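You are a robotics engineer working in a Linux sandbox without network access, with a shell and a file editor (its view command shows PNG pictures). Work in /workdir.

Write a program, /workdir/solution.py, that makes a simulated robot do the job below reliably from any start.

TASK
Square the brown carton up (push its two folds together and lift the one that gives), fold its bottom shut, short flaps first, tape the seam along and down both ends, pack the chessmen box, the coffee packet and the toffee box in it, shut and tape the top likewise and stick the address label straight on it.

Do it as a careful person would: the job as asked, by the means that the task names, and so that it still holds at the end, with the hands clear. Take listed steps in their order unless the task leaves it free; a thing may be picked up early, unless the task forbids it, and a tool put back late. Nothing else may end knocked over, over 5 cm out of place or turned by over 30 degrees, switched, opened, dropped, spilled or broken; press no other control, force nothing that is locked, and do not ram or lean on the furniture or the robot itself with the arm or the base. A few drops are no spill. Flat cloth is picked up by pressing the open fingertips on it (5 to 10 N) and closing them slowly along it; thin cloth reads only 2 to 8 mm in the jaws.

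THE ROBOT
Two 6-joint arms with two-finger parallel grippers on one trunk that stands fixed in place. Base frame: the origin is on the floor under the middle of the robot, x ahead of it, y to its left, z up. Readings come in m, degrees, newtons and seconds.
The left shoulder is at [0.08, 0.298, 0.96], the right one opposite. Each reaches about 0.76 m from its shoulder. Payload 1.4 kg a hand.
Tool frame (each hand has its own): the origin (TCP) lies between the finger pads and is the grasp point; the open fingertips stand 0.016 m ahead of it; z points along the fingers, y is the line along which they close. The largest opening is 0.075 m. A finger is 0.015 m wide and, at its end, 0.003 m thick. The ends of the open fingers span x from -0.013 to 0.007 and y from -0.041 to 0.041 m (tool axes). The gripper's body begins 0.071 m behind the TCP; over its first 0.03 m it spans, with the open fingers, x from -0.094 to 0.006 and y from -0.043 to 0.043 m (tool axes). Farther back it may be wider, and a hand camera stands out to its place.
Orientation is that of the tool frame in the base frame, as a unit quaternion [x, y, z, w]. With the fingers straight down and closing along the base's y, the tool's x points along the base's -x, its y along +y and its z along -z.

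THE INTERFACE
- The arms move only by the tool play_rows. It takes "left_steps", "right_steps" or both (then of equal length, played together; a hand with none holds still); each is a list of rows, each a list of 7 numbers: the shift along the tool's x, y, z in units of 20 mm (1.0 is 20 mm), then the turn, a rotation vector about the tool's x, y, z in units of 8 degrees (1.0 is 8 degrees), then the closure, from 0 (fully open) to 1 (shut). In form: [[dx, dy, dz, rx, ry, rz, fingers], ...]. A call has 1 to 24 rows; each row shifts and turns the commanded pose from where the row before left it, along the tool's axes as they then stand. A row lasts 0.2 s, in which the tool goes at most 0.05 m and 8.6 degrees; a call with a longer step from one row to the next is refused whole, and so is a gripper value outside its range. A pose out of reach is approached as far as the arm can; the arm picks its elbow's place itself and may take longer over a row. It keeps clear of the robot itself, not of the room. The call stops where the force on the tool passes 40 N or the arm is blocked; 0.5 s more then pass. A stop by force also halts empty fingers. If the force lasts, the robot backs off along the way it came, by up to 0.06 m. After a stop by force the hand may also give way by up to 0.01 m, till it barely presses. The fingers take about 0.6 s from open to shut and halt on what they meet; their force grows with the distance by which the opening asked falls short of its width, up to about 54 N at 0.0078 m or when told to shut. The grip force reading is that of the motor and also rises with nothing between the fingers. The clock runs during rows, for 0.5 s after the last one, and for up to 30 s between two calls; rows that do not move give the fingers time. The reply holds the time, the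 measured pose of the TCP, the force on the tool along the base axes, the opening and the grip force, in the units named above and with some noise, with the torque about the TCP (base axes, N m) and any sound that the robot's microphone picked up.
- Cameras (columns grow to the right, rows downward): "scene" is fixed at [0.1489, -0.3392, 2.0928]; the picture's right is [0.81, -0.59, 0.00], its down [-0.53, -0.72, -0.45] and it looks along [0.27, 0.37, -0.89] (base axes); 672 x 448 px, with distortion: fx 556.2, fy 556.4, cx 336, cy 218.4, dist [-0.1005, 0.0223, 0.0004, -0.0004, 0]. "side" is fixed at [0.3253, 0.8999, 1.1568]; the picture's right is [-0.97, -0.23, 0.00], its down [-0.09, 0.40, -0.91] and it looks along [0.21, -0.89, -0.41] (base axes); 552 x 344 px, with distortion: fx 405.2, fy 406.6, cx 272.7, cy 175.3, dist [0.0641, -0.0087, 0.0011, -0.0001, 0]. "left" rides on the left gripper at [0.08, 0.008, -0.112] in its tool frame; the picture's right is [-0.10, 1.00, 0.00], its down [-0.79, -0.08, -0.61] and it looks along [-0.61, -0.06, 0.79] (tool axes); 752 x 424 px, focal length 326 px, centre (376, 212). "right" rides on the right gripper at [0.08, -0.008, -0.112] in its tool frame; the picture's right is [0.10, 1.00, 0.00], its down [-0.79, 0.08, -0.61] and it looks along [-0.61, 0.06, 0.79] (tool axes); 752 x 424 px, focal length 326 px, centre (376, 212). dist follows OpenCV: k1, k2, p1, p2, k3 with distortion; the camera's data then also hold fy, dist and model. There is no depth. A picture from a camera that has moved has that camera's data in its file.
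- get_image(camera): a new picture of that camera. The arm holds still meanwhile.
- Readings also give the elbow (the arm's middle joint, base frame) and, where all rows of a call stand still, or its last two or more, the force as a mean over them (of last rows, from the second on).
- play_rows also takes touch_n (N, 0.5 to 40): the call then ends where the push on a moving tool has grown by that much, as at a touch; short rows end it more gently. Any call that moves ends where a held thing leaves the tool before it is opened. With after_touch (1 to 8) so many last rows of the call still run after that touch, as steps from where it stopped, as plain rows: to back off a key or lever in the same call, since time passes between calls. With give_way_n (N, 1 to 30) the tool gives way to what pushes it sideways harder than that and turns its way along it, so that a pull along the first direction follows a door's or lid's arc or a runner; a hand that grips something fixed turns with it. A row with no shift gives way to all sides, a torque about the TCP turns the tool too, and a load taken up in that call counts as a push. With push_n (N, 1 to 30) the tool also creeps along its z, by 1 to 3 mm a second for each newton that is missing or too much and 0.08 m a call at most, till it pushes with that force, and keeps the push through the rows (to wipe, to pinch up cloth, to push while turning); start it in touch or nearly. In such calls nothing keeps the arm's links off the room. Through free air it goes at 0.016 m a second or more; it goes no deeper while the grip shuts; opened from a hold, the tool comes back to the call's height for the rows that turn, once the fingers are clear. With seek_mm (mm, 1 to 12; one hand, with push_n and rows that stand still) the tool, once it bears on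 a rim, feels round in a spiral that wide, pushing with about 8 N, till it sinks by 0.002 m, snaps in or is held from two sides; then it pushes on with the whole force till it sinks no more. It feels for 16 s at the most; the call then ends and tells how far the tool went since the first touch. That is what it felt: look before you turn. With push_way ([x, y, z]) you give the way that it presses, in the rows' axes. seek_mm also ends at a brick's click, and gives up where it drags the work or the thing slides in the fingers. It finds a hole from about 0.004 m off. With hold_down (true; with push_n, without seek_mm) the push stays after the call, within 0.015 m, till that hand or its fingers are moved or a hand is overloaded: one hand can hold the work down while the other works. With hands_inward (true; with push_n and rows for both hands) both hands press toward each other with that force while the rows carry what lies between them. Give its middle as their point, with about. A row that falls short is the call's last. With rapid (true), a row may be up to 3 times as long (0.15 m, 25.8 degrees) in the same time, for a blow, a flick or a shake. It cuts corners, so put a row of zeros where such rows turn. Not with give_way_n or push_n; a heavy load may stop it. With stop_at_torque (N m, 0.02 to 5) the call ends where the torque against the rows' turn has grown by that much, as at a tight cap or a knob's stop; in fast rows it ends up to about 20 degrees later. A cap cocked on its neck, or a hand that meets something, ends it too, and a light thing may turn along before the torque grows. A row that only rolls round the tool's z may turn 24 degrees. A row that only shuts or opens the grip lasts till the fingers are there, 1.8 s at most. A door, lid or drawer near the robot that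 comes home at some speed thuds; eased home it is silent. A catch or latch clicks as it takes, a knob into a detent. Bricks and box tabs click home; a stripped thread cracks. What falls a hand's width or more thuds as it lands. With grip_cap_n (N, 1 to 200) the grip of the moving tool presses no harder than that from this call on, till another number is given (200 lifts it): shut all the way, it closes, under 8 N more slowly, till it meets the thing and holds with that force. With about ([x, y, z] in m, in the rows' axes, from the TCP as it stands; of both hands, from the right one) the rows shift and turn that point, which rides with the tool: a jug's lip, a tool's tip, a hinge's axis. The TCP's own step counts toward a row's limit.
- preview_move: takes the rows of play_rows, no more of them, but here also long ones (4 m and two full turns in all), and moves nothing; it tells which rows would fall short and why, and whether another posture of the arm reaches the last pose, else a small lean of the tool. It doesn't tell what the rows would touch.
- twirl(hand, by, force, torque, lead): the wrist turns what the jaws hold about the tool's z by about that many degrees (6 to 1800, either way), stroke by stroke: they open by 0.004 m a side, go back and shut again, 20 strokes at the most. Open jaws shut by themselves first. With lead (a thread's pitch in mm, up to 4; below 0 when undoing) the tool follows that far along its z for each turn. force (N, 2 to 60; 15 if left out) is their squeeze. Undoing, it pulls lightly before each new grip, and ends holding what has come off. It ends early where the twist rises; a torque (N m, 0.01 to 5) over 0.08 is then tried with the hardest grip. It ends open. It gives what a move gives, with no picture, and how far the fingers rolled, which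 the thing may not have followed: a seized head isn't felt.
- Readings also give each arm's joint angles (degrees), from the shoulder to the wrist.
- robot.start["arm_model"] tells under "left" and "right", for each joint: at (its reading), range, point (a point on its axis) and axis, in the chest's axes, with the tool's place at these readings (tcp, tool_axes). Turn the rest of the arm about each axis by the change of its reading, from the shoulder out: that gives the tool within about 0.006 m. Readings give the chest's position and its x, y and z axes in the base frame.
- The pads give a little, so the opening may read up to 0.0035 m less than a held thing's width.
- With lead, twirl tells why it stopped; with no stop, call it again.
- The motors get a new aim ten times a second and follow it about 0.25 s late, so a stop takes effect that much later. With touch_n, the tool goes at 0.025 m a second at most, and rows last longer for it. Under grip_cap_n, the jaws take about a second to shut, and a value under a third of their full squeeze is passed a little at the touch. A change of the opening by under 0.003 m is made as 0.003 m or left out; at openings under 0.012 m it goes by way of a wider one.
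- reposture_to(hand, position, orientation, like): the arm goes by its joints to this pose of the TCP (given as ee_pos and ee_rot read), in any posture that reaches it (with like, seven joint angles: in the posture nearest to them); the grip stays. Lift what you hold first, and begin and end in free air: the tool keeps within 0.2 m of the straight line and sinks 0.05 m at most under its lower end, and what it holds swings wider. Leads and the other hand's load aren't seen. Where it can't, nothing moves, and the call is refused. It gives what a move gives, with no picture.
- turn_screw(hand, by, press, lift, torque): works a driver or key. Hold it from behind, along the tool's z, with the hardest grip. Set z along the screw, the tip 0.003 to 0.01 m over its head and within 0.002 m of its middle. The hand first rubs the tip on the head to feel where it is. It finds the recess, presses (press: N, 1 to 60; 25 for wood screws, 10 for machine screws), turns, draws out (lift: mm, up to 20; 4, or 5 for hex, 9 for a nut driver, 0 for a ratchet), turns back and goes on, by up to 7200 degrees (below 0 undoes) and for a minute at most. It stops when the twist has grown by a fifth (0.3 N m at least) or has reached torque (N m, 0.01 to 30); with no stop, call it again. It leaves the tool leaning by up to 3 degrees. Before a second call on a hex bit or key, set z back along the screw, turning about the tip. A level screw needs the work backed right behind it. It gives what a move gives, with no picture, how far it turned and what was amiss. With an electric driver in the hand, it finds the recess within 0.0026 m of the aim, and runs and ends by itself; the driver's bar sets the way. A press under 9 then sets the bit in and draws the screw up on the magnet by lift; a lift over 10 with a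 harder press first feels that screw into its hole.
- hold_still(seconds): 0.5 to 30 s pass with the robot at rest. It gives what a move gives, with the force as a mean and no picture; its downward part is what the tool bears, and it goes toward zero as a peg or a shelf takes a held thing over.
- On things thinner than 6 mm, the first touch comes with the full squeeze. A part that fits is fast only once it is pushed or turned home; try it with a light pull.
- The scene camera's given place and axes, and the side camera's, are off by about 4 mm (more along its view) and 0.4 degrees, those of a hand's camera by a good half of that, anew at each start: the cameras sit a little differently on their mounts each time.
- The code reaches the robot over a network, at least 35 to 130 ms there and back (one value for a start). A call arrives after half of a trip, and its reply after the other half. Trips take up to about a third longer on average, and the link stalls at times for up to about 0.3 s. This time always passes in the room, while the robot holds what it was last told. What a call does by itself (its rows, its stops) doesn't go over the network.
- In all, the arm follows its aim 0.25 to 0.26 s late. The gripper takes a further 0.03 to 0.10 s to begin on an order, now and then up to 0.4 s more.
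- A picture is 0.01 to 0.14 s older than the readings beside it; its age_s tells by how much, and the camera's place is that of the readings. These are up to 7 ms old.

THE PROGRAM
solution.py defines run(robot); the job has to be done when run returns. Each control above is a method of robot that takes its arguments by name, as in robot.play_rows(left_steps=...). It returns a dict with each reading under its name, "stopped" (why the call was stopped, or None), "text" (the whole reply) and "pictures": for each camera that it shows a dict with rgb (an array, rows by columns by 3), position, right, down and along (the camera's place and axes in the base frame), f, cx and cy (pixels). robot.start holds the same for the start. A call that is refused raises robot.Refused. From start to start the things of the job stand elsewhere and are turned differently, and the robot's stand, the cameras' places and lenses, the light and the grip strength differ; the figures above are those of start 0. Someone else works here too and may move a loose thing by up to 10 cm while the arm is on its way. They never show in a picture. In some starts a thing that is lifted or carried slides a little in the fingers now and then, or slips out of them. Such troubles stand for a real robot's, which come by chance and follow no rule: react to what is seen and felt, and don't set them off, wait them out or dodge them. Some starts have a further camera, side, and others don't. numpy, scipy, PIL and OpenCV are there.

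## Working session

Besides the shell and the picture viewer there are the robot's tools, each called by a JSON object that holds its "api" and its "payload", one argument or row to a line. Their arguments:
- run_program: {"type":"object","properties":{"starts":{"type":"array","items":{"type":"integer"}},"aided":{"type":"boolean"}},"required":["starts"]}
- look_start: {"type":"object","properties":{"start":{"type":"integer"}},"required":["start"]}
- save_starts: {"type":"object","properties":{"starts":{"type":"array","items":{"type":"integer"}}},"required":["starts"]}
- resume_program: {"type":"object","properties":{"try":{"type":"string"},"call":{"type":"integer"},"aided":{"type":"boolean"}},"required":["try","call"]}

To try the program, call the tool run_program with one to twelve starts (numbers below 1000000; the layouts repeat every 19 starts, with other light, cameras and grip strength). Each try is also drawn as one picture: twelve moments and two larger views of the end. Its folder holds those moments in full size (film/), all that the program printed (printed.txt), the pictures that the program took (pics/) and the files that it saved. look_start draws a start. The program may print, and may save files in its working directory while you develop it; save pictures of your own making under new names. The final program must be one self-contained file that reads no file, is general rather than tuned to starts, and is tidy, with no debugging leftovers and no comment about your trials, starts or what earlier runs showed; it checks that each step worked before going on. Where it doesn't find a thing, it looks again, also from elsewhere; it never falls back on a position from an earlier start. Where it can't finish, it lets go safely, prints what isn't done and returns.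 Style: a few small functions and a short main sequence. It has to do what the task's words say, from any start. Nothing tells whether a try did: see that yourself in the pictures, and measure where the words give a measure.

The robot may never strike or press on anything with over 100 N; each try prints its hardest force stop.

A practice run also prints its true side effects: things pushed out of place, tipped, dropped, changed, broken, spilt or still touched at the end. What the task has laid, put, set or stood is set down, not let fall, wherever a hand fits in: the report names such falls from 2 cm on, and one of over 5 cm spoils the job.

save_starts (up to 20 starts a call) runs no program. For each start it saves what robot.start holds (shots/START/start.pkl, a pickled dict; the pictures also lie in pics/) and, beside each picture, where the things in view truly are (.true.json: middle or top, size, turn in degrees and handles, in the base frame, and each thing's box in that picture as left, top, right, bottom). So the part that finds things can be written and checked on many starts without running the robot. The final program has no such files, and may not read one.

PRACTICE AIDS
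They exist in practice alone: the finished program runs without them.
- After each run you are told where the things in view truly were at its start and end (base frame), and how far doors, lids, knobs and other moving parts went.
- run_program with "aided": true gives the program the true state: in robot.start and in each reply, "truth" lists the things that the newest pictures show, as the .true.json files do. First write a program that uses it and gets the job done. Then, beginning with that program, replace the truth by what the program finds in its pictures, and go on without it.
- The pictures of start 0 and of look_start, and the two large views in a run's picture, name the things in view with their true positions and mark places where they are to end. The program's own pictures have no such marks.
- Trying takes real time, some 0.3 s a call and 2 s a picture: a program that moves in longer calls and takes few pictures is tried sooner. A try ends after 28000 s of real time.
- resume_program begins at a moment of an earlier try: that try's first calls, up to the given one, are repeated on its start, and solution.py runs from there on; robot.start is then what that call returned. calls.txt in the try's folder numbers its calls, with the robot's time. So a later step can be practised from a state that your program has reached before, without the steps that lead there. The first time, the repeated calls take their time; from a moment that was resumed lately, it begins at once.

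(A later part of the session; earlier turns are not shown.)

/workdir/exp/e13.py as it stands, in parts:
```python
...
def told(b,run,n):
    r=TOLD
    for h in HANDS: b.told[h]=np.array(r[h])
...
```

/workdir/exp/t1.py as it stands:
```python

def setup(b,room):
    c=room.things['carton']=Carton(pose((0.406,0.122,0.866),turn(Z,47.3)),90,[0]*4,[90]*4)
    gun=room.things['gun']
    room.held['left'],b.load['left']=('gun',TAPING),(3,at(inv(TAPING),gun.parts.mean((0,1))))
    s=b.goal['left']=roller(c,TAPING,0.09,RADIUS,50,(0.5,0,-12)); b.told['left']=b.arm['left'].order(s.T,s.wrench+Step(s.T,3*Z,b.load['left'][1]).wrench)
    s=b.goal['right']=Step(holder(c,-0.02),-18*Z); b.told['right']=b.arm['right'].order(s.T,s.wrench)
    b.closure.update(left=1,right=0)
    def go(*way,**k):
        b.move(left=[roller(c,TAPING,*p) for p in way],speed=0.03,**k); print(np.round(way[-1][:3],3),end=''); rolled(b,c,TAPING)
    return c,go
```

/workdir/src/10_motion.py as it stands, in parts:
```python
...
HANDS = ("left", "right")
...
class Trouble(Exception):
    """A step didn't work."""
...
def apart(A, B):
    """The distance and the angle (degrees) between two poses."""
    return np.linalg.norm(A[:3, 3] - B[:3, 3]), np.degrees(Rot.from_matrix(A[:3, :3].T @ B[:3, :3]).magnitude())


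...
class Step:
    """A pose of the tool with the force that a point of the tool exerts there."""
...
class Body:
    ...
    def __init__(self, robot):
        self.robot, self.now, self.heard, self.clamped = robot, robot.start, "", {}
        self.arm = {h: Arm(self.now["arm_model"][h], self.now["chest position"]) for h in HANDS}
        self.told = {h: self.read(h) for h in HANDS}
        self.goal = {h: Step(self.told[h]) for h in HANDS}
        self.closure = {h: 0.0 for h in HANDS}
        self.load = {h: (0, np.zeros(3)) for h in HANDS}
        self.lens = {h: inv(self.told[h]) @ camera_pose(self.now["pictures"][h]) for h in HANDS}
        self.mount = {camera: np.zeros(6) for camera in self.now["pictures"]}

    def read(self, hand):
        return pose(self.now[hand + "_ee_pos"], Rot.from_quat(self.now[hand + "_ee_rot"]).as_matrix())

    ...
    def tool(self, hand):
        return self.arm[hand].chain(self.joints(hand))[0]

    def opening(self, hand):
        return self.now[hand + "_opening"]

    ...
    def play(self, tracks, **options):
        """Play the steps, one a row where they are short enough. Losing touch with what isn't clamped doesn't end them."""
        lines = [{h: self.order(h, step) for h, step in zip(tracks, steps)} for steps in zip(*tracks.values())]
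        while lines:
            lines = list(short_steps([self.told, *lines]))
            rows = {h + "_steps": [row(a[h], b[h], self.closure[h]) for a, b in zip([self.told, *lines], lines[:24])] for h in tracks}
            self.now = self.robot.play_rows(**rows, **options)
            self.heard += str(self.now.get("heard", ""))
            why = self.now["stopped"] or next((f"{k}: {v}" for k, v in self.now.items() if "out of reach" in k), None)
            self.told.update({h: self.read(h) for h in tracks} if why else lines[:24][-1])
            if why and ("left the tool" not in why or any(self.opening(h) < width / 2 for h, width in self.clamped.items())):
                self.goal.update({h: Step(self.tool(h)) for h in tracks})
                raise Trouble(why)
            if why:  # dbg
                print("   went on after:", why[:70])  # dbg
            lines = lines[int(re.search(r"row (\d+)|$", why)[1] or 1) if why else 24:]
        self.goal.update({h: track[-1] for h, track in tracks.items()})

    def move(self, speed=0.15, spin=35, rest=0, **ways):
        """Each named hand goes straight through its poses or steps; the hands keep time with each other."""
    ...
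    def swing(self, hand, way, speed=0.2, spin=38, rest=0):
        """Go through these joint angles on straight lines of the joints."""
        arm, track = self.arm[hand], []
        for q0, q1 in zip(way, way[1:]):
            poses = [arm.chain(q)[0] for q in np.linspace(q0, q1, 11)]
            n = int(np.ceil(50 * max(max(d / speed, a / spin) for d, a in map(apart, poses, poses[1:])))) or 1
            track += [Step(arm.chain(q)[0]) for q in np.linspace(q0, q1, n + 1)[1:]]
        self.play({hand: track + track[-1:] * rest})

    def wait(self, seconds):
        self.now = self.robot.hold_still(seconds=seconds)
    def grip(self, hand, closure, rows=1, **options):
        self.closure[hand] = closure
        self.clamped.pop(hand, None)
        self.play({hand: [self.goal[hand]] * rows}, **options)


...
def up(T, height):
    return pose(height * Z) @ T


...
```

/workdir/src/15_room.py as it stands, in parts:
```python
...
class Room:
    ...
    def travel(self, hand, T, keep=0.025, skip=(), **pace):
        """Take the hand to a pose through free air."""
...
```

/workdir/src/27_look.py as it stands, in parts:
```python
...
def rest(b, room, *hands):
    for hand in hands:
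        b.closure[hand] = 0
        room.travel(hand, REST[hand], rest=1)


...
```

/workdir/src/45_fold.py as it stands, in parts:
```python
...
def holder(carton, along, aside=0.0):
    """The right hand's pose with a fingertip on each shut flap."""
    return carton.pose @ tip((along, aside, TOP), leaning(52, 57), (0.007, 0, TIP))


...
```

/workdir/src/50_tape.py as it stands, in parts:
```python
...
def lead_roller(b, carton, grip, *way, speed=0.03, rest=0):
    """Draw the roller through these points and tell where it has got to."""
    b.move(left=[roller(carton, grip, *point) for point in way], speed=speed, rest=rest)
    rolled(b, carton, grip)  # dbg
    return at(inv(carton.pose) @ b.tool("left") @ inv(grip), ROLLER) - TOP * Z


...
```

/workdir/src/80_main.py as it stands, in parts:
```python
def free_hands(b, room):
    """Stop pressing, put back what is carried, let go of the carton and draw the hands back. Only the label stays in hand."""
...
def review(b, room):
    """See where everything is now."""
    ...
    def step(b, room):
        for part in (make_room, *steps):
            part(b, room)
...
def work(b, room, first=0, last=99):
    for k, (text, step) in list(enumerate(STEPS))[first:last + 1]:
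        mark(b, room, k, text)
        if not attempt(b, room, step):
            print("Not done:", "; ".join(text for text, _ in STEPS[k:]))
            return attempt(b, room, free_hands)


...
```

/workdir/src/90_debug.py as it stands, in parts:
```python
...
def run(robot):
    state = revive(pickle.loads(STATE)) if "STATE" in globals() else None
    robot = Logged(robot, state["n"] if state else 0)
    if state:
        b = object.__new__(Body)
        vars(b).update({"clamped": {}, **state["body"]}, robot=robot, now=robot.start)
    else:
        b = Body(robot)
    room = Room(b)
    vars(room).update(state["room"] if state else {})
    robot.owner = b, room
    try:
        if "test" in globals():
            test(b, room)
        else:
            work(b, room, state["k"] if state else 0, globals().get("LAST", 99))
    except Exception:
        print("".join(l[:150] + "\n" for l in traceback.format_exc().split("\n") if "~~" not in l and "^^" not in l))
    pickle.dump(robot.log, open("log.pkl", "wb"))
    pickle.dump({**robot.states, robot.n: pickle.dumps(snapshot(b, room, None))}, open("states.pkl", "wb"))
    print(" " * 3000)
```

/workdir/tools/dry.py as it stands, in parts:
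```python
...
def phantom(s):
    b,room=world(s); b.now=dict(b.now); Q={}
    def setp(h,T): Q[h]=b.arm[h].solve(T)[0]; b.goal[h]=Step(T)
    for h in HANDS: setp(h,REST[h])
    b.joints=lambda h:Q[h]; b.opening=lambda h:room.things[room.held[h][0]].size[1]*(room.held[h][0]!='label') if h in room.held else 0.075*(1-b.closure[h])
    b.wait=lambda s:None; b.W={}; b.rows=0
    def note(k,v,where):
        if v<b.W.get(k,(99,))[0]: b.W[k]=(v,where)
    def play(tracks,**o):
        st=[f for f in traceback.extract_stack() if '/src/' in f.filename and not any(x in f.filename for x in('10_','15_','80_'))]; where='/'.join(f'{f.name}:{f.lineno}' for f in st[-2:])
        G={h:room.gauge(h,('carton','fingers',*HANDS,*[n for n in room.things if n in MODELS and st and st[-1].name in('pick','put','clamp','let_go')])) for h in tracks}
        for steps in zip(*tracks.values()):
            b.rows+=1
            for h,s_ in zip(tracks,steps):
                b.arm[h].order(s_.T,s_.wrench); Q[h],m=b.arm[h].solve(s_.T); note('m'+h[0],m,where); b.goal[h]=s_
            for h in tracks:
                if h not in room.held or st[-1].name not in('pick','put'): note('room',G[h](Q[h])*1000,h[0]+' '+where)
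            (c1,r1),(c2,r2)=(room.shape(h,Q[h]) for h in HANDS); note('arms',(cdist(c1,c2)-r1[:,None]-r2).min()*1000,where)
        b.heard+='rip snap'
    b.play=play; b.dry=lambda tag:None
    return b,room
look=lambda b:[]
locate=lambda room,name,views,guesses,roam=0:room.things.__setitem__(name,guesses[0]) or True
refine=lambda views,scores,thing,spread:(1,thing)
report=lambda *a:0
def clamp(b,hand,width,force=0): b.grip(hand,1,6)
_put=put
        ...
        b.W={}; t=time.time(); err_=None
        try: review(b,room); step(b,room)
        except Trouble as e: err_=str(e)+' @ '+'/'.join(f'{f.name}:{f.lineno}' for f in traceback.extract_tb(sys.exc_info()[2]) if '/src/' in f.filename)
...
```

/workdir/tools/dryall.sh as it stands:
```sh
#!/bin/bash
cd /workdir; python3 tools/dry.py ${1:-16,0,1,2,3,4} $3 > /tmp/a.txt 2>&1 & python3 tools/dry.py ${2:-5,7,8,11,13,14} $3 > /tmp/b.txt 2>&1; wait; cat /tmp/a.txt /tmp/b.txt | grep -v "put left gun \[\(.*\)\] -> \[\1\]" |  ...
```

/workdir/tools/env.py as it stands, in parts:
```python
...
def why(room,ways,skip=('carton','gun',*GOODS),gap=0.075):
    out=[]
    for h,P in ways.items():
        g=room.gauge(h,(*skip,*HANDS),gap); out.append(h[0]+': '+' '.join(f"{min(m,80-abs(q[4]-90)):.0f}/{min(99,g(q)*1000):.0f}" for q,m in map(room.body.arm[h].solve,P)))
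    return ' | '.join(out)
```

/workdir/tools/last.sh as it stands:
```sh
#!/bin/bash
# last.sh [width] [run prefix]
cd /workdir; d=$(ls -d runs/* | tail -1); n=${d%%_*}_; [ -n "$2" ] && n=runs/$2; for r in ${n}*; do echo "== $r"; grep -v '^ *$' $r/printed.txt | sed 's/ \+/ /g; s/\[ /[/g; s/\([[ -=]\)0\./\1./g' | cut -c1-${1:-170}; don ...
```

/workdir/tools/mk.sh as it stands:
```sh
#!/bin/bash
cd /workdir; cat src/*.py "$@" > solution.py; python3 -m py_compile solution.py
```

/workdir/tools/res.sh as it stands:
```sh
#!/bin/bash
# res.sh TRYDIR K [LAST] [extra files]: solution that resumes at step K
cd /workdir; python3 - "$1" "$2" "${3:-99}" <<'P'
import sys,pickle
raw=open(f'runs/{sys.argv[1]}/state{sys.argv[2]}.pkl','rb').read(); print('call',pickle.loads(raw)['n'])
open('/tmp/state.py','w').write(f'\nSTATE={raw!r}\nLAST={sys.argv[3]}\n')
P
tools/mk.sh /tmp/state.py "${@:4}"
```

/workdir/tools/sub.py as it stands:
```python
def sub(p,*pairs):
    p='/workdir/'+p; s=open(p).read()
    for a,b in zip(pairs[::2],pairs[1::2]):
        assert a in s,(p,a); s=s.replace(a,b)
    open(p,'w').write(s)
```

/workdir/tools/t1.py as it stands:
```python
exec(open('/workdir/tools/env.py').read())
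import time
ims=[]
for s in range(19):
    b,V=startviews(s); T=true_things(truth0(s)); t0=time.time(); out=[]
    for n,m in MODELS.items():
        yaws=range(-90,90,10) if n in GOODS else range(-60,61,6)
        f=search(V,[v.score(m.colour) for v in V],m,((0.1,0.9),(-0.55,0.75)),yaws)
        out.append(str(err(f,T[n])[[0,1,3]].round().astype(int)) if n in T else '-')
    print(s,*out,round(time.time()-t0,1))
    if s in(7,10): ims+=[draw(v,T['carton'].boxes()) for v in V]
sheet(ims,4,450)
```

{"api": "resume_program", "payload": {
  "try": "070_start16",
  "call": 199,
  "aided": true
}}

```text
start 16: the program ran to its end; ended at 391 s after 4 calls; force stops 0; side effects: parcel back bottom is still touched; parcel front bottom is still touched; parcel gun is still touched; picture: runs/072_start16/film.png
truly, at the start (base frame, m): brown carton middle [0.425, 0.19, 0.742], turned -90.0 degrees; chessmen box middle [0.528, -0.234, 0.761], turned 90.0 degrees; brown carton inside top [0.38, 0.19, 0.818], turned -90.0 degrees; coffee packet middle [0.655, -0.317, 0.76], turned -19.0 degrees; toffee box middle [0.601, 0.009, 0.757], turned 64.0 degrees; address label middle [0.355, -0.255, 0.815], turned -90.0 degrees; brown carton front bottom flap middle [0.336, 0.19, 0.742], turned to 0.0 degrees (shut 90.0, open 0.0); brown carton back bottom flap middle [0.336, 0.04, 0.751], turned to 0.0 degrees (shut 90.0, open 0.0); brown carton left bottom flap middle [0.34, 0.225, 0.748], turned to 0.0 degrees (shut 90.0, open 0.0); brown carton right bottom flap middle [0.34, 0.005, 0.744], turned to -0.0 degrees (shut 90.0, open 0.0); brown carton back wall middle [0.425, 0.04, 0.751], turned to 178.0 degrees (shut 90.0, open 0.0); brown carton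 left wall middle [0.425, 0.225, 0.748], turned to 2.0 degrees (shut 90.0, open 0.0); brown carton right wall middle [0.425, 0.005, 0.744], turned to 2.0 degrees (shut 90.0, open 0.0); brown carton front top flap middle [0.514, 0.19, 0.742], turned to 0.0 degrees (shut 90.0, open 0.0); brown carton back top flap middle [0.514, 0.04, 0.751], turned to 0.0 degrees (shut 90.0, open 0.0); brown carton left top flap middle [0.51, 0.225, 0.748], turned to 0.0 degrees (shut 90.0, open 0.0)
truly, at the end (base frame, m): brown carton middle [0.355, 0.175, 0.866], turned -134.0 degrees; chessmen box middle [0.528, -0.234, 0.761], turned 90.0 degrees; brown carton inside top [0.41, 0.122, 0.911], turned -134.0 degrees; coffee packet middle [0.655, -0.317, 0.76], turned -19.0 degrees; toffee box middle [0.644, -0.152, 0.757], turned -31.0 degrees; address label middle [0.355, -0.255, 0.815], turned -90.0 degrees; brown carton back bottom flap middle [0.439, 0.096, 0.917], turned to 90.3 degrees (shut 90.0, open 0.0); brown carton front bottom flap middle [0.382, 0.149, 0.917], turned to 90.3 degrees (shut 90.0, open 0.0); brown carton right bottom flap middle [0.359, 0.069, 0.913], turned to 90.0 degrees (shut 90.0, open 0.0); red tape gun middle [0.491, 0.214, 1.065], turned -134.0 degrees; brown carton left bottom flap middle [0.462, 0.175, 0.913], turned to 90.3 degrees (shut 90.0, open 0.0); brown carton back wall middle [0.466, 0.07, 0.866], turned to 89.7 degrees (shut 90.0, open 0.0); brown carton right wall middle [0.333, 0.041, 0.866], turned to 90.3 degrees (shut 90.0, open 0.0); brown carton left wall middle [0.488, 0.203, 0.866], turned to 90.3 degrees (shut 90.0, open 0.0); brown carton back top flap middle [0.466, 0.07, 0.778], turned to 1.8 degrees (shut 90.0, open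 0.0); brown carton front top flap middle [0.356, 0.174, 0.778], turned to 2.2 degrees (shut 90.0, open 0.0)
truly, parts that move: brown carton front bottom flap turns from 90 (shut) to 0 (open) degrees: 0 at the start, 0 to 90.3 on the way, 90.3 at the end; brown carton back bottom flap turns from 90 (shut) to 0 (open) degrees: 0 at the start, 0 to 90.3 on the way, 90.3 at the end; brown carton left bottom flap turns from 90 (shut) to 0 (open) degrees: 0 at the start, 0 to 90.3 on the way, 90.3 at the end; brown carton right bottom flap turns from 90 (shut) to 0 (open) degrees: -0 at the start, -0 to 90 on the way, 90 at the end; brown carton back wall turns from 90 (shut) to 0 (open) degrees: 178 at the start, 89.7 to 178 on the way, 89.7 at the end; brown carton left wall turns from 90 (shut) to 0 (open) degrees: 2 at the start, 2 to 90.3 on the way, 90.3 at the end; brown carton right wall turns from 90 (shut) to 0 (open) degrees: 2 at the start, 2 to 90.3 on the way, 90.3 at the end; brown carton front top flap turns from 90 (shut) to 0 (open) degrees: 0 at the start, 0 to 3.9 on the way, 2.2 at the end
```

```bash
cd /workdir; tools/last.sh 250; grep -h -o "stopped in row.*" runs/*/printed.txt | cut -c1-260 | sed 's/[0-9.]\+/N/g' | sort | uniq -c | sort -rn | head
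```

```text
== runs/072_start16
None [-.5, .8, 2.4] [.3936, .1096, .9262]
stopped in row 2 (left hand): the force on the tool changed by as much as was asked; the commanded pose now lies on the row's line, as far along as the tool got [-1.0, -1.0, 3.0] [.3954, .1158, .9349]
None [-1.2, -1.7, 2.5] [.3955, .1157, .9349]
None [-1.1, -1.3, 2.5] [.3955, .1157, .9349]
      5 stopped in row N (right hand): the force on the tool passed its limit at N N (the readings are from after the stop); the commande
      5 stopped in row N (left hand): the force on the tool changed by as much as was asked; the commanded pose now lies on the row's line, as far along as the tool got
      2 stopped in row N (right hand): touch t
      2 stopped in row N (right hand): the held thing left the tool; the commanded pose is now the measured one
      2 stopped in row N (right hand): the force on the tool changed by as much as was asked; the commanded pose now lies on the row's line, as far along as the tool got
      2 stopped in row N (left hand): touch th
      2 stopped in row N (left hand): the force on the tool passed its limit at N N (the readings are from after the stop); the commanded
      2 stopped in row N (left hand): the force on the tool passed its limit at N N (the readings are from after the stop); the commande
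      1 stopped in row N (right hand): touch 
      1 stopped in row N (right hand): the force on the tool passed its limit at N N (the readings are from after the stop); the commanded pose is now the me
```

```bash
cd /workdir; python3 - <<'P'
import pickle
for d,ns in (('070_start16',(152,153,154,173,195,198,199,200,201,202)),('071_start16',(131,132,140)),('072_start16',(131,132,133))):
  L=pickle.load(open(f'runs/{d}/log.pkl','rb'))
  for r in L:
    if r['n'] in ns: print(d[:3],r['n'], r['name'], r.get('right_ft_force'), r.get('right_ee_pos'), r.get('left_ft_force'), r.get('left_ee_pos'))
P
grep -h -o "stopped in row.*limit.*" runs/*/printed.txt | cut -c1-330 | sort -u | awk '{print length, $0}' | sort -rn | head -2
```

```text
070 152 play_rows [-2.6, 1.1, 0.0] [0.4363, 0.0312, 0.9838] [-5.2, -3.8, 6.2] [0.4673, 0.1548, 0.883]
070 153 hold_still [-1.3, 2.4, 0.1] [0.4366, 0.0312, 0.9839] [-1.8, -3.4, 6.1] [0.4682, 0.1555, 0.8824]
070 154 play_rows [2.4, 2.5, 2.3] [0.4265, 0.0388, 0.9868] [-0.7, 0.6, -1.8] [0.4078, 0.1303, 1.0178]
070 173 play_rows [-0.4, -0.2, 20.7] [0.4278, 0.1432, 0.9265] [-2.0, -1.4, -2.8] [0.3931, 0.2379, 0.9745]
070 195 play_rows [-1.0, -0.6, 20.3] [0.4275, 0.1433, 0.9264] [0.8, 0.6, 12.2] [0.3643, 0.064, 1.1107]
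070 198 play_rows [3.7, 1.9, 0.3] [0.4678, 0.0011, 0.9608] [-4.2, -2.4, 5.4] [0.5313, 0.242, 1.0807]
070 199 play_rows [0.4, 0.3, 20.2] [0.3941, 0.1094, 0.9262] [-3.8, -1.7, 6.0] [0.5314, 0.2422, 1.0807]
070 200 play_rows [-0.2, -0.1, 20.4] [0.3939, 0.1096, 0.9264] [-8.5, -3.0, -4.3] [0.586, 0.2974, 1.0324]
070 201 play_rows [-0.1, -0.9, 20.3] [0.3939, 0.1096, 0.9265] [3.2, 4.0, 1.6] [0.5795, 0.2889, 1.0076]
070 202 play_rows [-0.9, 0.1, 20.6] [0.3939, 0.1096, 0.9265] [9.3, 8.4, 0.0] [0.5522, 0.2613, 1.0331]
071 131 play_rows [-0.2, -0.5, 20.8] [0.3936, 0.1097, 0.9262] [-4.7, -1.5, 3.2] [0.5433, 0.2538, 1.08]
071 132 play_rows [-0.5, -0.8, 21.3] [0.3936, 0.1096, 0.9262] [-3.1, -2.0, 1.6] [0.5513, 0.2609, 1.0806]
071 140 play_rows [-0.3, -0.7, 20.1] [0.3936, 0.1097, 0.9262] [-7.8, -2.7, -4.3] [0.5898, 0.3009, 1.0141]
072 131 hold_still [-0.5, 0.8, 20.4] [0.3936, 0.1096, 0.9262] [-3.2, -1.0, 6.1] [0.5317, 0.2421, 1.0805]
072 132 play_rows [-1.0, -1.0, 3.0] [0.3954, 0.1158, 0.9349] [1.3, -0.1, -0.1] [0.5292, 0.2405, 1.0793]
072 133 hold_still [-1.2, -1.7, 2.5] [0.3955, 0.1157, 0.9349] [2.6, 0.0, -1.5] [0.5293, 0.2405, 1.0794]
150 stopped in row 5 (right hand): the force on the tool passed its limit at 50 N (the readings are from after the stop); the commanded pose is now the me
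150 stopped in row 3 (left hand): the force on the tool passed its limit at 57 N (the readings are from after the stop); the commanded pose is now the mea
```

```bash
cd /workdir; sed -i 's/\\(\[\[ -=\]\\)0/\\([[ =-]\\)0/' tools/last.sh; cat tools/last.sh | tail -1 | cut -c150-; cat > exp/t2.py <<'E'
def test(b,room):
    c,go=setup(b,room)
    print(b.robot.preview_move(right_steps=[[0,0,0,0,0,0,0]]))
    print(b.told['right'][:3,3])
    b.move(right=[b.goal['right'].T,up(b.goal['right'].T,0.04)]); rest(b,room,'right')
    print(b.now['text'])
    show=lambda:print(b.now['time'],((b.read('right')-b.told['right'])[:3,3]*1000).round(1),np.round(apart(b.read('right'),b.told['right'])[1],2))
    show()
    far=up(holder(c,-0.02),0.04)
    room.travel('right',far,rest=2); show(); rest(b,room,'right'); show()
    b.robot.play_rows(right_steps=[[0.3,0.2,0.1,0.3,0.2,0.1,0]])
    T=b.told['right']
    b.now=b.robot.reposture_to(hand='right',position=T[:3,3].tolist(),orientation=Rot.from_matrix(T[:3,:3]).as_quat().tolist(),like=list(b.now['right_joint angles']))
    print(b.now['text']); show()
    room.travel('right',far,rest=2); show(); rest(b,room,'right'); show()
E
tools/res.sh 070_start16 5 99 exp/t1.py exp/t2.py
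```

```text
 's/ \+/ /g; s/\[ /[/g; s/\([[ =-]\)0\./\1./g' | cut -c1-${1:-170}; done
call 130
```

{"api": "resume_program", "payload": {
  "try": "070_start16",
  "call": 199,
  "aided": true
}}

```text
start 16: the program ran to its end; ended at 406 s after 9 calls; force stops 0; side effects: parcel gun is still touched; picture: runs/073_start16/film.png
truly, at the start (base frame, m): brown carton middle [0.425, 0.19, 0.742], turned -90.0 degrees; chessmen box middle [0.528, -0.234, 0.761], turned 90.0 degrees; brown carton inside top [0.38, 0.19, 0.818], turned -90.0 degrees; coffee packet middle [0.655, -0.317, 0.76], turned -19.0 degrees; toffee box middle [0.601, 0.009, 0.757], turned 64.0 degrees; address label middle [0.355, -0.255, 0.815], turned -90.0 degrees; brown carton front bottom flap middle [0.336, 0.19, 0.742], turned to 0.0 degrees (shut 90.0, open 0.0); brown carton back bottom flap middle [0.336, 0.04, 0.751], turned to 0.0 degrees (shut 90.0, open 0.0); brown carton left bottom flap middle [0.34, 0.225, 0.748], turned to 0.0 degrees (shut 90.0, open 0.0); brown carton right bottom flap middle [0.34, 0.005, 0.744], turned to -0.0 degrees (shut 90.0, open 0.0); brown carton back wall middle [0.425, 0.04, 0.751], turned to 178.0 degrees (shut 90.0, open 0.0); brown carton left wall middle [0.425, 0.225, 0.748], turned to 2.0 degrees (shut 90.0, open 0.0); brown carton right wall middle [0.425, 0.005, 0.744], turned to 2.0 degrees (shut 90.0, open 0.0); brown carton front top flap middle [0.514, 0.19, 0.742], turned to 0.0 degrees (shut 90.0, open 0.0); brown carton back top flap middle [0.514, 0.04, 0.751], turned to 0.0 degrees (shut 90.0, open 0.0); brown carton left top flap middle [0.51, 0.225, 0.748], turned to 0.0 degrees (shut 90.0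, open 0.0)
truly, at the end (base frame, m): brown carton middle [0.354, 0.176, 0.866], turned -134.0 degrees; chessmen box middle [0.528, -0.234, 0.761], turned 90.0 degrees; brown carton inside top [0.409, 0.123, 0.911], turned -134.0 degrees; coffee packet middle [0.655, -0.317, 0.76], turned -19.0 degrees; toffee box middle [0.644, -0.152, 0.757], turned -31.0 degrees; address label middle [0.355, -0.255, 0.815], turned -90.0 degrees; red tape gun middle [0.492, 0.215, 1.067], turned -133.0 degrees; brown carton left bottom flap middle [0.461, 0.176, 0.913], turned to 90.3 degrees (shut 90.0, open 0.0); brown carton left wall middle [0.487, 0.204, 0.866], turned to 90.3 degrees (shut 90.0, open 0.0); brown carton front bottom flap middle [0.382, 0.149, 0.917], turned to 90.3 degrees (shut 90.0, open 0.0); brown carton back bottom flap middle [0.438, 0.097, 0.917], turned to 90.3 degrees (shut 90.0, open 0.0); brown carton back wall middle [0.466, 0.07, 0.866], turned to 89.7 degrees (shut 90.0, open 0.0); brown carton right bottom flap middle [0.359, 0.07, 0.913], turned to 90.0 degrees (shut 90.0, open 0.0); brown carton left top flap middle [0.487, 0.203, 0.781], turned to 1.2 degrees (shut 90.0, open 0.0); label feeder middle [0.381, -0.255, 0.777], turned -90.0 degrees; brown carton right wall middle [0.333, 0.042, 0.866], turned to 90.3 degrees (shut 90.0, open 0.0)
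truly, parts that move: brown carton front bottom flap turns from 90 (shut) to 0 (open) degrees: 0 at the start, 0 to 90.3 on the way, 90.3 at the end; brown carton back bottom flap turns from 90 (shut) to 0 (open) degrees: 0 at the start, 0 to 90.3 on the way, 90.3 at the end; brown carton left bottom flap turns from 90 (shut) to 0 (open) degrees: 0 at the start, 0 to 90.3 on the way, 90.3 at the end; brown carton right bottom flap turns from 90 (shut) to 0 (open) degrees: -0 at the start, -0 to 90 on the way, 90 at the end; brown carton back wall turns from 90 (shut) to 0 (open) degrees: 178 at the start, 89.7 to 178 on the way, 89.7 at the end; brown carton left wall turns from 90 (shut) to 0 (open) degrees: 2 at the start, 2 to 90.3 on the way, 90.3 at the end; brown carton right wall turns from 90 (shut) to 0 (open) degrees: 2 at the start, 2 to 90.3 on the way, 90.3 at the end; brown carton front top flap turns from 90 (shut) to 0 (open) degrees: 0 at the start, 0 to 3.9 on the way, 3.9 at the end
```

```bash
cd /workdir; tools/last.sh 400 | grep -v "elbow\|chest\|torque\|gripper_force\|opening"
```

```text
== runs/073_start16
{'stopped': None, 'text': 'every row is in reach', 'every row is in reach': '', 'truth': [{'name': 'brown carton', 'centre': [.354, .176, .866], 'size': [.22, .101, .004], 'yaw': -134.0, 'tilt': 90, 'foot_top_z': [.816, .917]}, {'name': 'chessmen box', 'centre': [.528, -.234, .761], 'size': [.125, .055, .042], 'yaw': 90.0, 'tilt': 0, 'foot_top_z': [.74, .782]}, {'name': 'brown carton inside', 'top
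[.3785 .0716 .8828]
time: 392.1
left_ee_pos: [.5317, .2421, 1.0807]
left_ee_rot: [.012, .764, -.464, .447]
left_ft_force: [-2.0, -1.8, 7.1]
left_joint angles: [-11.6, 12.6, .0, 103.7, -8.1, 32.7, 29.7]
right_ee_pos: [.3158, -.2019, 1.0744]
right_ee_rot: [-.65, .687, .072, .316]
right_ft_force: [.0, .1, -1.5]
right_joint angles: [14.4, -20.1, .0, 104.1, 66.0, 65.8, -65.9]
right joints allow a turn about the tool's z of: [200.0, -50.0]
392.1 [3. -.3 -2.2] .45
395.2 [2.9 -.7 -. ] .38
398.1 [3.4 -.1 -2.7] .42
time: 399.8
left_ee_pos: [.5318, .2424, 1.0807]
left_ee_rot: [.012, .764, -.464, .448]
left_ft_force: [-1.5, -.9, 7.1]
left_joint angles: [-11.7, 12.7, .0, 103.7, -8.1, 32.7, 29.6]
right_ee_pos: [.3128, -.202, 1.0761]
right_ee_rot: [-.652, .687, .07, .313]
right_ft_force: [-2.8, -.7, -4.2]
right_joint angles: [14.9, -20.5, .0, 103.8, 66.7, 66.5, -65.7]
399.8 [-. -.4 -.5] .11
402.9 [-.1 -.4 .5] .19
405.7 [.3 .3 .7] .23
```

```bash
cd /workdir; python3 - <<'P'
import sys; sys.path.insert(0,'tools')
from sub import sub
sub('src/10_motion.py','''            self.told.update({h: self.read(h) for h in tracks} if why else lines[:24][-1])
            if why and ("left the tool" not in why or any(self.opening(h) < width / 2 for h, width in self.clamped.items())):
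                self.goal.update({h: Step(self.tool(h)) for h in tracks})
                raise Trouble(why)
            if why:  # dbg
                print("   went on after:", why[:70])  # dbg
''','''            self.told.update(lines[:24][-1])
            if why:
                self.told, self.astray = {h: self.read(h) for h in HANDS}, set(HANDS)
                if "left the tool" not in why or any(self.opening(h) < width / 2 for h, width in self.clamped.items()):
                    self.goal = {h: Step(self.tool(h)) for h in HANDS}
                    raise Trouble(why)
                print("   went on after:", why[:70])  # dbg
''','self.heard, self.clamped = robot, robot.start, "", {}','self.heard, self.clamped, self.astray = robot, robot.start, "", {}, set()',
'''        self.play({hand: track + track[-1:] * rest})

''','''        if hand in self.astray:
            self.play({hand: track[:2]})
            self.realign(hand)
            track = track[2:] or track[-1:]
        self.play({hand: track + track[-1:] * rest})

    def realign(self, hand):
        """A stop leaves the commanded pose uncertain; in free air it can be set anew."""
        T = self.told[hand]
        self.astray.discard(hand)
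        self.now = self.robot.reposture_to(hand=hand, position=T[:3, 3].tolist(), orientation=Rot.from_matrix(T[:3, :3]).as_quat().tolist(), like=list(self.now[hand + "_joint angles"]))

''')
sub('src/90_debug.py','{"clamped": {},','{"clamped": {}, "astray": set(),')
sub('tools/dry.py','try: review(b,room); step(b,room)','try: free_hands(b,room); review(b,room); step(b,room)',"b.heard+='rip snap'","b.heard+='rip'+'snap'*(st[-2:][0].name=='tape_far_end' and b.heard=='')",
"def clamp(b,hand,width,force=0): b.grip(hand,1,6)","def clamp(b,hand,width,force=0): b.grip(hand,1,6); b.clamped[hand]=width\n_lead=lead_roller\ndef lead_roller(*a,**k):\n    p=_lead(*a,**k); return p-0.02*Z*(p[0]>0.135)",
"b.play=play;","room.seen['carton']=room.things['carton']; b.play=play;","room.things.__setitem__(name,guesses[0]) or True","room.things.__setitem__(name,guesses[0]) or room.seen.__setitem__(name,guesses[0]) or True")
P
time tools/dryall.sh 16,0,1,2 11,8,5,14
```

```text
## 16;Traceback (most recent call last):; File "/workdir/tools/dry.py", line 45, in <module>; try: free_hands(b,room); review(b,room); step(b,room); ~~~~~~~~~~^^^^^^^^; File "/workdir/src/80_main.py", line 5, in free_hands; b.move(**{hand: b.goal[hand].T for hand in HANDS}); ~~~~~~^^^^^^^^^^^^^^^^^^^^^^^^^^^^^^^^^^^^^^^^^^^^; File "/workdir/src/10_motion.py", line 218, in move; self.play({h: t + t[-1:] * rest for h, t in tracks.items()}); ~~~~~~~~~^^^^^^^^^^^^^^^^^^^^^^^^^^^^^^^^^^^^^^^^^^^^^^^^^^^; File "/workdir/tools/dry.py", line 23, in play; b.heard+='rip'+'snap'*(st[-2:][0].name=='tape_far_end' and b.heard==''); ~~~~~~~^^^;IndexError: list index out of range;
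## 11;Traceback (most recent call last):; File "/workdir/tools/dry.py", line 45, in <module>; try: free_hands(b,room); review(b,room); step(b,room); ~~~~~~~~~~^^^^^^^^; File "/workdir/src/80_main.py", line 5, in free_hands; b.move(**{hand: b.goal[hand].T for hand in HANDS}); ~~~~~~^^^^^^^^^^^^^^^^^^^^^^^^^^^^^^^^^^^^^^^^^^^^; File "/workdir/src/10_motion.py", line 218, in move; self.play({h: t + t[-1:] * rest for h, t in tracks.items()}); ~~~~~~~~~^^^^^^^^^^^^^^^^^^^^^^^^^^^^^^^^^^^^^^^^^^^^^^^^^^^; File "/workdir/tools/dry.py", line 23, in play; b.heard+='rip'+'snap'*(st[-2:][0].name=='tape_far_end' and b.heard==''); ~~~~~~~^^^;IndexError: list index out of range;
real	0m0.469s
user	0m0.772s
sys	0m0.097s
```

```bash
cd /workdir; sed -i "s/st\[-2:\]\[0\].name=='tape_far_end'/'tape_far_end' in where/; s/if h not in room.held or st\[-1\].name/if h not in room.held or st and st[-1].name/" tools/dry.py; time tools/dryall.sh 16,0,1,2 11,8,5,14
```

```text
## 16;work [.4 .11] 48 (1.0, .09);lying [.44 .09] 115 (1.0, .11);packing [.38 .24] 48 (.83, .0);flat [.4221 .1128] 0 .08 True (.97, .0); L gun [.42 .41] -> [.41 .57] -40 (1.0, .16); R toffee [.6 .01] -> [.64 -.2 ] 60 (.49, .23); bring right 0 [.4 .11 .794] yaw=48.0 z=1.00 a=90 un=[90 90 90 90] ov=[0 0 0 0] -> [.38 .24] (1.0, .04); R chess [.53 -.23] -> [.42 -.06] 60 (1.0, .16); R coffee [.65 -.32] -> [.46 -.06] 20 (.92, .32); R toffee [.64 -.2 ] -> [.46 -.02] 60 (.41, .25); bring right 0 [.38 .24 .794] yaw=48.0 z=1.00 a=90 un=[90 90 90 90] ov=[0 0 0 0] -> [.4 .11] (1.0, .04);label -115 42 60; 11 stick the labe 1s arms=8(address:91/stick_label:65) ; L gun [.41 .57] -> [.42 .41] 10 (1.0, .16);
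## 0;work [.39 .11] 48 (.94, .1);lying [.43 .14] 103 (.98, .23);packing [.37 .24] 48 (.91, .0);flat [.42 .26] -2 .2 False (.98, .71); L gun [.41 .52] -> [.38 .69] -30 (1.0, .15); drag left right carton [.47 .23] -106 -> [.4 .26] -84; bring right 0 [.39 .11 .794] yaw=48.0 z=1.00 a=90 un=[90 90 90 90] ov=[0 0 0 0] -> [.37 .24] (1.0, .04); R chess [.65 -.04] -> [.54 .14] 40 (.92, .72); R coffee [.63 -.2 ] -> [.42 .06] 20 (.32, .66); 8 pack the coffe 2s room=5(r shift:31/pick:50) ; L toffee [.68 .18] -> [.54 .18] 40 (.44, .23); bring right 0 [.37 .24 .794] yaw=48.0 z=1.00 a=90 un=[90 90 90 90] ov=[0 0 0 0] -> [.39 .11] (1.0, .04); drag left right carton [.39 .11] 48 -> [.39 .13] 40;label -110 50 70; 11 stick the labe 1s arms=9(address:91/stick_label:65) ; L gun [.38 .69] -> [.41 .52] 9 (1.0, .15);
## 1;work [.41 .11] 48 (1.0, .1);lying [.45 .09] 115 (1.0, .11);packing [.39 .24] 48 (.92, .0);flat [.42 .12] -10 .08 False (1.0, .5); L gun [.3 .44] -> [.26 .6 ] -20 (1.0, .28); R chess [.38 -.14] -> [.32 -.16] 150 (1.0, .12); L toffee [.54 .02] -> [.56 .36] -90 (.57, .29); drag left right carton [.37 .11] -102 -> [.42 .14] -84; 2 square the car 12s ; bring right 0 [.41 .11 .794] yaw=48.0 z=1.00 a=90 un=[90 90 90 90] ov=[0 0 0 0] -> [.39 .24] (1.0, .04); R chess [.32 -.16] -> [.32 -.02] 160 (1.0, .12); R coffee [.6 -.16] -> [.48 -.04] 20 (.8, .29); bring right 0 [.39 .24 .794] yaw=48.0 z=1.00 a=90 un=[90 90 90 90] ov=[0 0 0 0] -> [.41 .11] (1.0, .04);label -115 35 60; 11 stick the labe 1s arms=8(address:91/stick_label:65) ; L gun [.26 .6 ] -> [.3 .44] 9 (1.0, .28);
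## 2;work [.41 .11] 48 (.99, .1);lying [.46 .09] 109 (1.0, .1);packing [.39 .24] 48 (1.0, .0);flat [.44 .12] -2 .08 False (1.0, .52); L gun [.39 .42] -> [.35 .6 ] -30 (1.0, .15); drag left right carton [.4 .12] -109 -> [.44 .12] -92; bring right 0 [.41 .11 .794] yaw=48.0 z=1.00 a=90 un=[90 90 90 90] ov=[0 0 0 0] -> [.39 .24] (1.0, .04); R chess [.55 -.16] -> [.46 -.02] -120 (1.0, .13); R coffee [.62 -.36] -> [.36 -.02] 0 (.85, .34); L toffee [.6 .11] -> [.54 .12] 80 (.44, .38); bring right 0 [.39 .24 .794] yaw=48.0 z=1.00 a=90 un=[90 90 90 90] ov=[0 0 0 0] -> [.41 .11] (1.0, .04);label -115 42 60; 11 stick the labe 1s arms=8(address:91/stick_label:65) ; L gun [.35 .6 ] -> [.39 .42] -2 (1.0, .15);
## 11;work [.45 .08] 44 (.85, .36);lying [.47 .09] 109 (1.0, .22);packing [.43 .21] 44 (.31, .0);flat [.44 .18] -2 .12 False (1.0, .6); L gun [.52 .51] -> [.38 .66] -30 (.97, .17); drag left right carton [.52 .21] -90 -> [.44 .18] -92; 4 shut and tape 2s ml=2(fold:110/fold_far:52) arms=13(tape_near_end:53/lead_roller:41) ; bring right 0 [.45 .08 .794] yaw=44.0 z=1.00 a=90 un=[90 90 90 90] ov=[0 0 0 0] -> [.43 .21] (1.0, .04); drag right coffee [.63 -.19] -90 -> [.61 -.19] -90; 7 pack the chess 36s !! the toffee is out of reach @ pack:90/gather:82/fetch:51;
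## 8;work [.41 .11] 48 (1.0, .1);lying [.46 .12] 103 (1.0, .14);packing [.39 .24] 48 (1.0, .0);flat [.4 .22] -2 .12 False (1.0, .66); L gun [.39 .45] -> [.38 .66] -30 (1.0, .17); drag left right carton [.52 .16] -107 -> [.4 .22] -92; bring right 0 [.41 .11 .794] yaw=48.0 z=1.00 a=90 un=[90 90 90 90] ov=[0 0 0 0] -> [.39 .24] (1.0, .04); drag left toffee [.67 .07] -85 -> [.61 .09] -85; R chess [.69 -.23] -> [.36 -.02] 60 (.47, .7); R coffee [.53 -.28] -> [.4 . ] 20 (1.0, .23); L toffee [.61 .09] -> [.54 .08] -100 (.47, .18); bring right 0 [.39 .24 .794] yaw=48.0 z=1.00 a=90 un=[90 90 90 90] ov=[0 0 0 0] -> [.41 .11] (1.0, .04);label -115 50 60; 11 stick the labe 1s arms=8(address:91/stick_label:65) ; L gun [.38 .66] -> [.39 .45] 8 (1.0, .17);
## 5;work [.4 .13] 44 (.62, .04);lying [.41 .15] 103 (.99, .22);packing [.38 .26] 44 (.96, .0);flat [.4 .22] 6 .16 False (.91, .71); L gun [.28 .5 ] -> [.2 .63] -10 (1.0, .36); R toffee [.53 -. ] -> [.52 -.24] 30 (.57, .6); drag left right carton [.3 .22] -113 -> [.4 .22] -84; 2 square the car 10s ; bring right 0 [.4 .13 .794] yaw=44.0 z=1.00 a=90 un=[90 90 90 90] ov=[0 0 0 0] -> [.38 .26] (1.0, .04); R chess [.56 -.13] -> [.4 .04] 180 (1.0, .22); R coffee [.32 -.34] -> [.34 .04] 0 (1.0, .24); R toffee [.52 -.24] -> [.42 .04] 20 (.67, .22); bring right 0 [.38 .26 .794] yaw=44.0 z=1.00 a=90 un=[90 90 90 90] ov=[0 0 0 0] -> [.4 .13] (1.0, .04);label -115 50 60; 11 stick the labe 1s arms=8(address:91/stick_label:65) ; L gun [.2 .63] -> [.28 .5 ] 5 (1.0, .36);
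## 14;work [.4 .11] 48 (.99, .09);lying [.45 .09] 115 (1.0, .16);packing [.38 .24] 48 (.64, .0);flat [.42 .12] -10 .08 False (1.0, .53); L gun [.28 .42] -> [.2 .57] -10 (1.0, .38); R chess [.47 -.15] -> [.44 -.2 ] 60 (1.0, .07); R toffee [.51 .02] -> [.6 -.16] 0 (.48, .2); drag left right carton [.34 .12] -104 -> [.42 .14] -100; 2 square the car 12s ; bring right 0 [.4 .11 .794] yaw=48.0 z=1.00 a=90 un=[90 90 90 90] ov=[0 0 0 0] -> [.38 .24] (1.0, .04); R chess [.44 -.2 ] -> [.42 -.06] 60 (1.0, .08); R coffee [.48 -.32] -> [.4 -.06] 40 (1.0, .17); 8 pack the coffe 2s room=-6(l stow:64/pick:51) ; R toffee [.6 -.16] -> [.46 -.06] 20 (.55, .18); bring right 0 [.38 .24 .794] yaw=48.0 z=1.00 a=90 un=[90 90 90 90] ov=[0 0 0 0] -> [.4 .11] (1.0, .04);label -110 42 60; 11 stick the labe 1s room=5(l address:90/take_label:33) arms=9(address:91/stick_label:65) ; L gun [.2 .57] -> [.28 .42] 10 (1.0, .38);
real	1m57.640s
user	3m16.972s
sys	0m0.655s
```

```bash
cd /workdir; cat > exp/t2.py <<'E'
TROUBLES=2
def test(b,room):
    room.seen=dict(room.things); room.homes=dict(gun=room.home,carton=room.things['carton'].pose); room.places.pop('flat')
    work(b,room,6)
E
tools/res.sh 070_start16 7 99 exp/t2.py
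```

```text
call 232
```

{"api": "resume_program", "payload": {
  "try": "070_start16",
  "call": 232,
  "aided": true
}}

```text
start 16: the program ran to its end; ended at 916 s after 316 calls; force stops 0; side effects: none; picture: runs/074_start16/film.png
truly, at the start (base frame, m): brown carton middle [0.425, 0.19, 0.742], turned -90.0 degrees; chessmen box middle [0.528, -0.234, 0.761], turned 90.0 degrees; brown carton inside top [0.38, 0.19, 0.818], turned -90.0 degrees; coffee packet middle [0.655, -0.317, 0.76], turned -19.0 degrees; toffee box middle [0.601, 0.009, 0.757], turned 64.0 degrees; address label middle [0.355, -0.255, 0.815], turned -90.0 degrees; brown carton front bottom flap middle [0.336, 0.19, 0.742], turned to 0.0 degrees (shut 90.0, open 0.0); brown carton back bottom flap middle [0.336, 0.04, 0.751], turned to 0.0 degrees (shut 90.0, open 0.0); brown carton left bottom flap middle [0.34, 0.225, 0.748], turned to 0.0 degrees (shut 90.0, open 0.0); brown carton right bottom flap middle [0.34, 0.005, 0.744], turned to -0.0 degrees (shut 90.0, open 0.0); brown carton back wall middle [0.425, 0.04, 0.751], turned to 178.0 degrees (shut 90.0, open 0.0); brown carton left wall middle [0.425, 0.225, 0.748], turned to 2.0 degrees (shut 90.0, open 0.0); brown carton right wall middle [0.425, 0.005, 0.744], turned to 2.0 degrees (shut 90.0, open 0.0); brown carton front top flap middle [0.514, 0.19, 0.742], turned to 0.0 degrees (shut 90.0, open 0.0); brown carton back top flap middle [0.514, 0.04, 0.751], turned to 0.0 degrees (shut 90.0, open 0.0); brown carton left top flap middle [0.51, 0.225, 0.748], turned to 0.0 degrees (shut 90.0, open 0.0)
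truly, at the end (base frame, m): brown carton middle [0.46, 0.061, 0.792], turned -133.0 degrees; address label middle [0.356, -0.272, 0.815], turned -72.0 degrees; label feeder middle [0.381, -0.255, 0.777], turned -90.0 degrees; brown carton right wall middle [0.328, 0.033, 0.792], turned to 90.3 degrees (shut 90.0, open 0.0); brown carton right top flap middle [0.354, 0.06, 0.839], turned to 90.0 degrees (shut 90.0, open 0.0); brown carton front top flap middle [0.433, 0.087, 0.843], turned to 90.3 degrees (shut 90.0, open 0.0); brown carton back top flap middle [0.377, 0.141, 0.843], turned to 90.3 degrees (shut 90.0, open 0.0); brown carton back wall middle [0.349, 0.167, 0.792], turned to 89.7 degrees (shut 90.0, open 0.0); brown carton left top flap middle [0.455, 0.168, 0.839], turned to 90.0 degrees (shut 90.0, open 0.0); brown carton left wall middle [0.482, 0.195, 0.792], turned to 90.3 degrees (shut 90.0, open 0.0)
truly, parts that move: brown carton front bottom flap turns from 90 (shut) to 0 (open) degrees: 0 at the start, 0 to 90.3 on the way, 90 at the end; brown carton back bottom flap turns from 90 (shut) to 0 (open) degrees: 0 at the start, 0 to 90.3 on the way, 90 at the end; brown carton left bottom flap turns from 90 (shut) to 0 (open) degrees: 0 at the start, 0 to 90.3 on the way, 89.7 at the end; brown carton right bottom flap turns from 90 (shut) to 0 (open) degrees: -0 at the start, -0 to 90 on the way, 89.7 at the end; brown carton back wall turns from 90 (shut) to 0 (open) degrees: 178 at the start, 89.7 to 178 on the way, 89.7 at the end; brown carton left wall turns from 90 (shut) to 0 (open) degrees: 2 at the start, 2 to 90.3 on the way, 90.3 at the end; brown carton right wall turns from 90 (shut) to 0 (open) degrees: 2 at the start, 2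 to 90.3 on the way, 90.3 at the end; brown carton front top flap turns from 90 (shut) to 0 (open) degrees: 0 at the start, -10.6 to 90.3 on the way, 90.3 at the end
```

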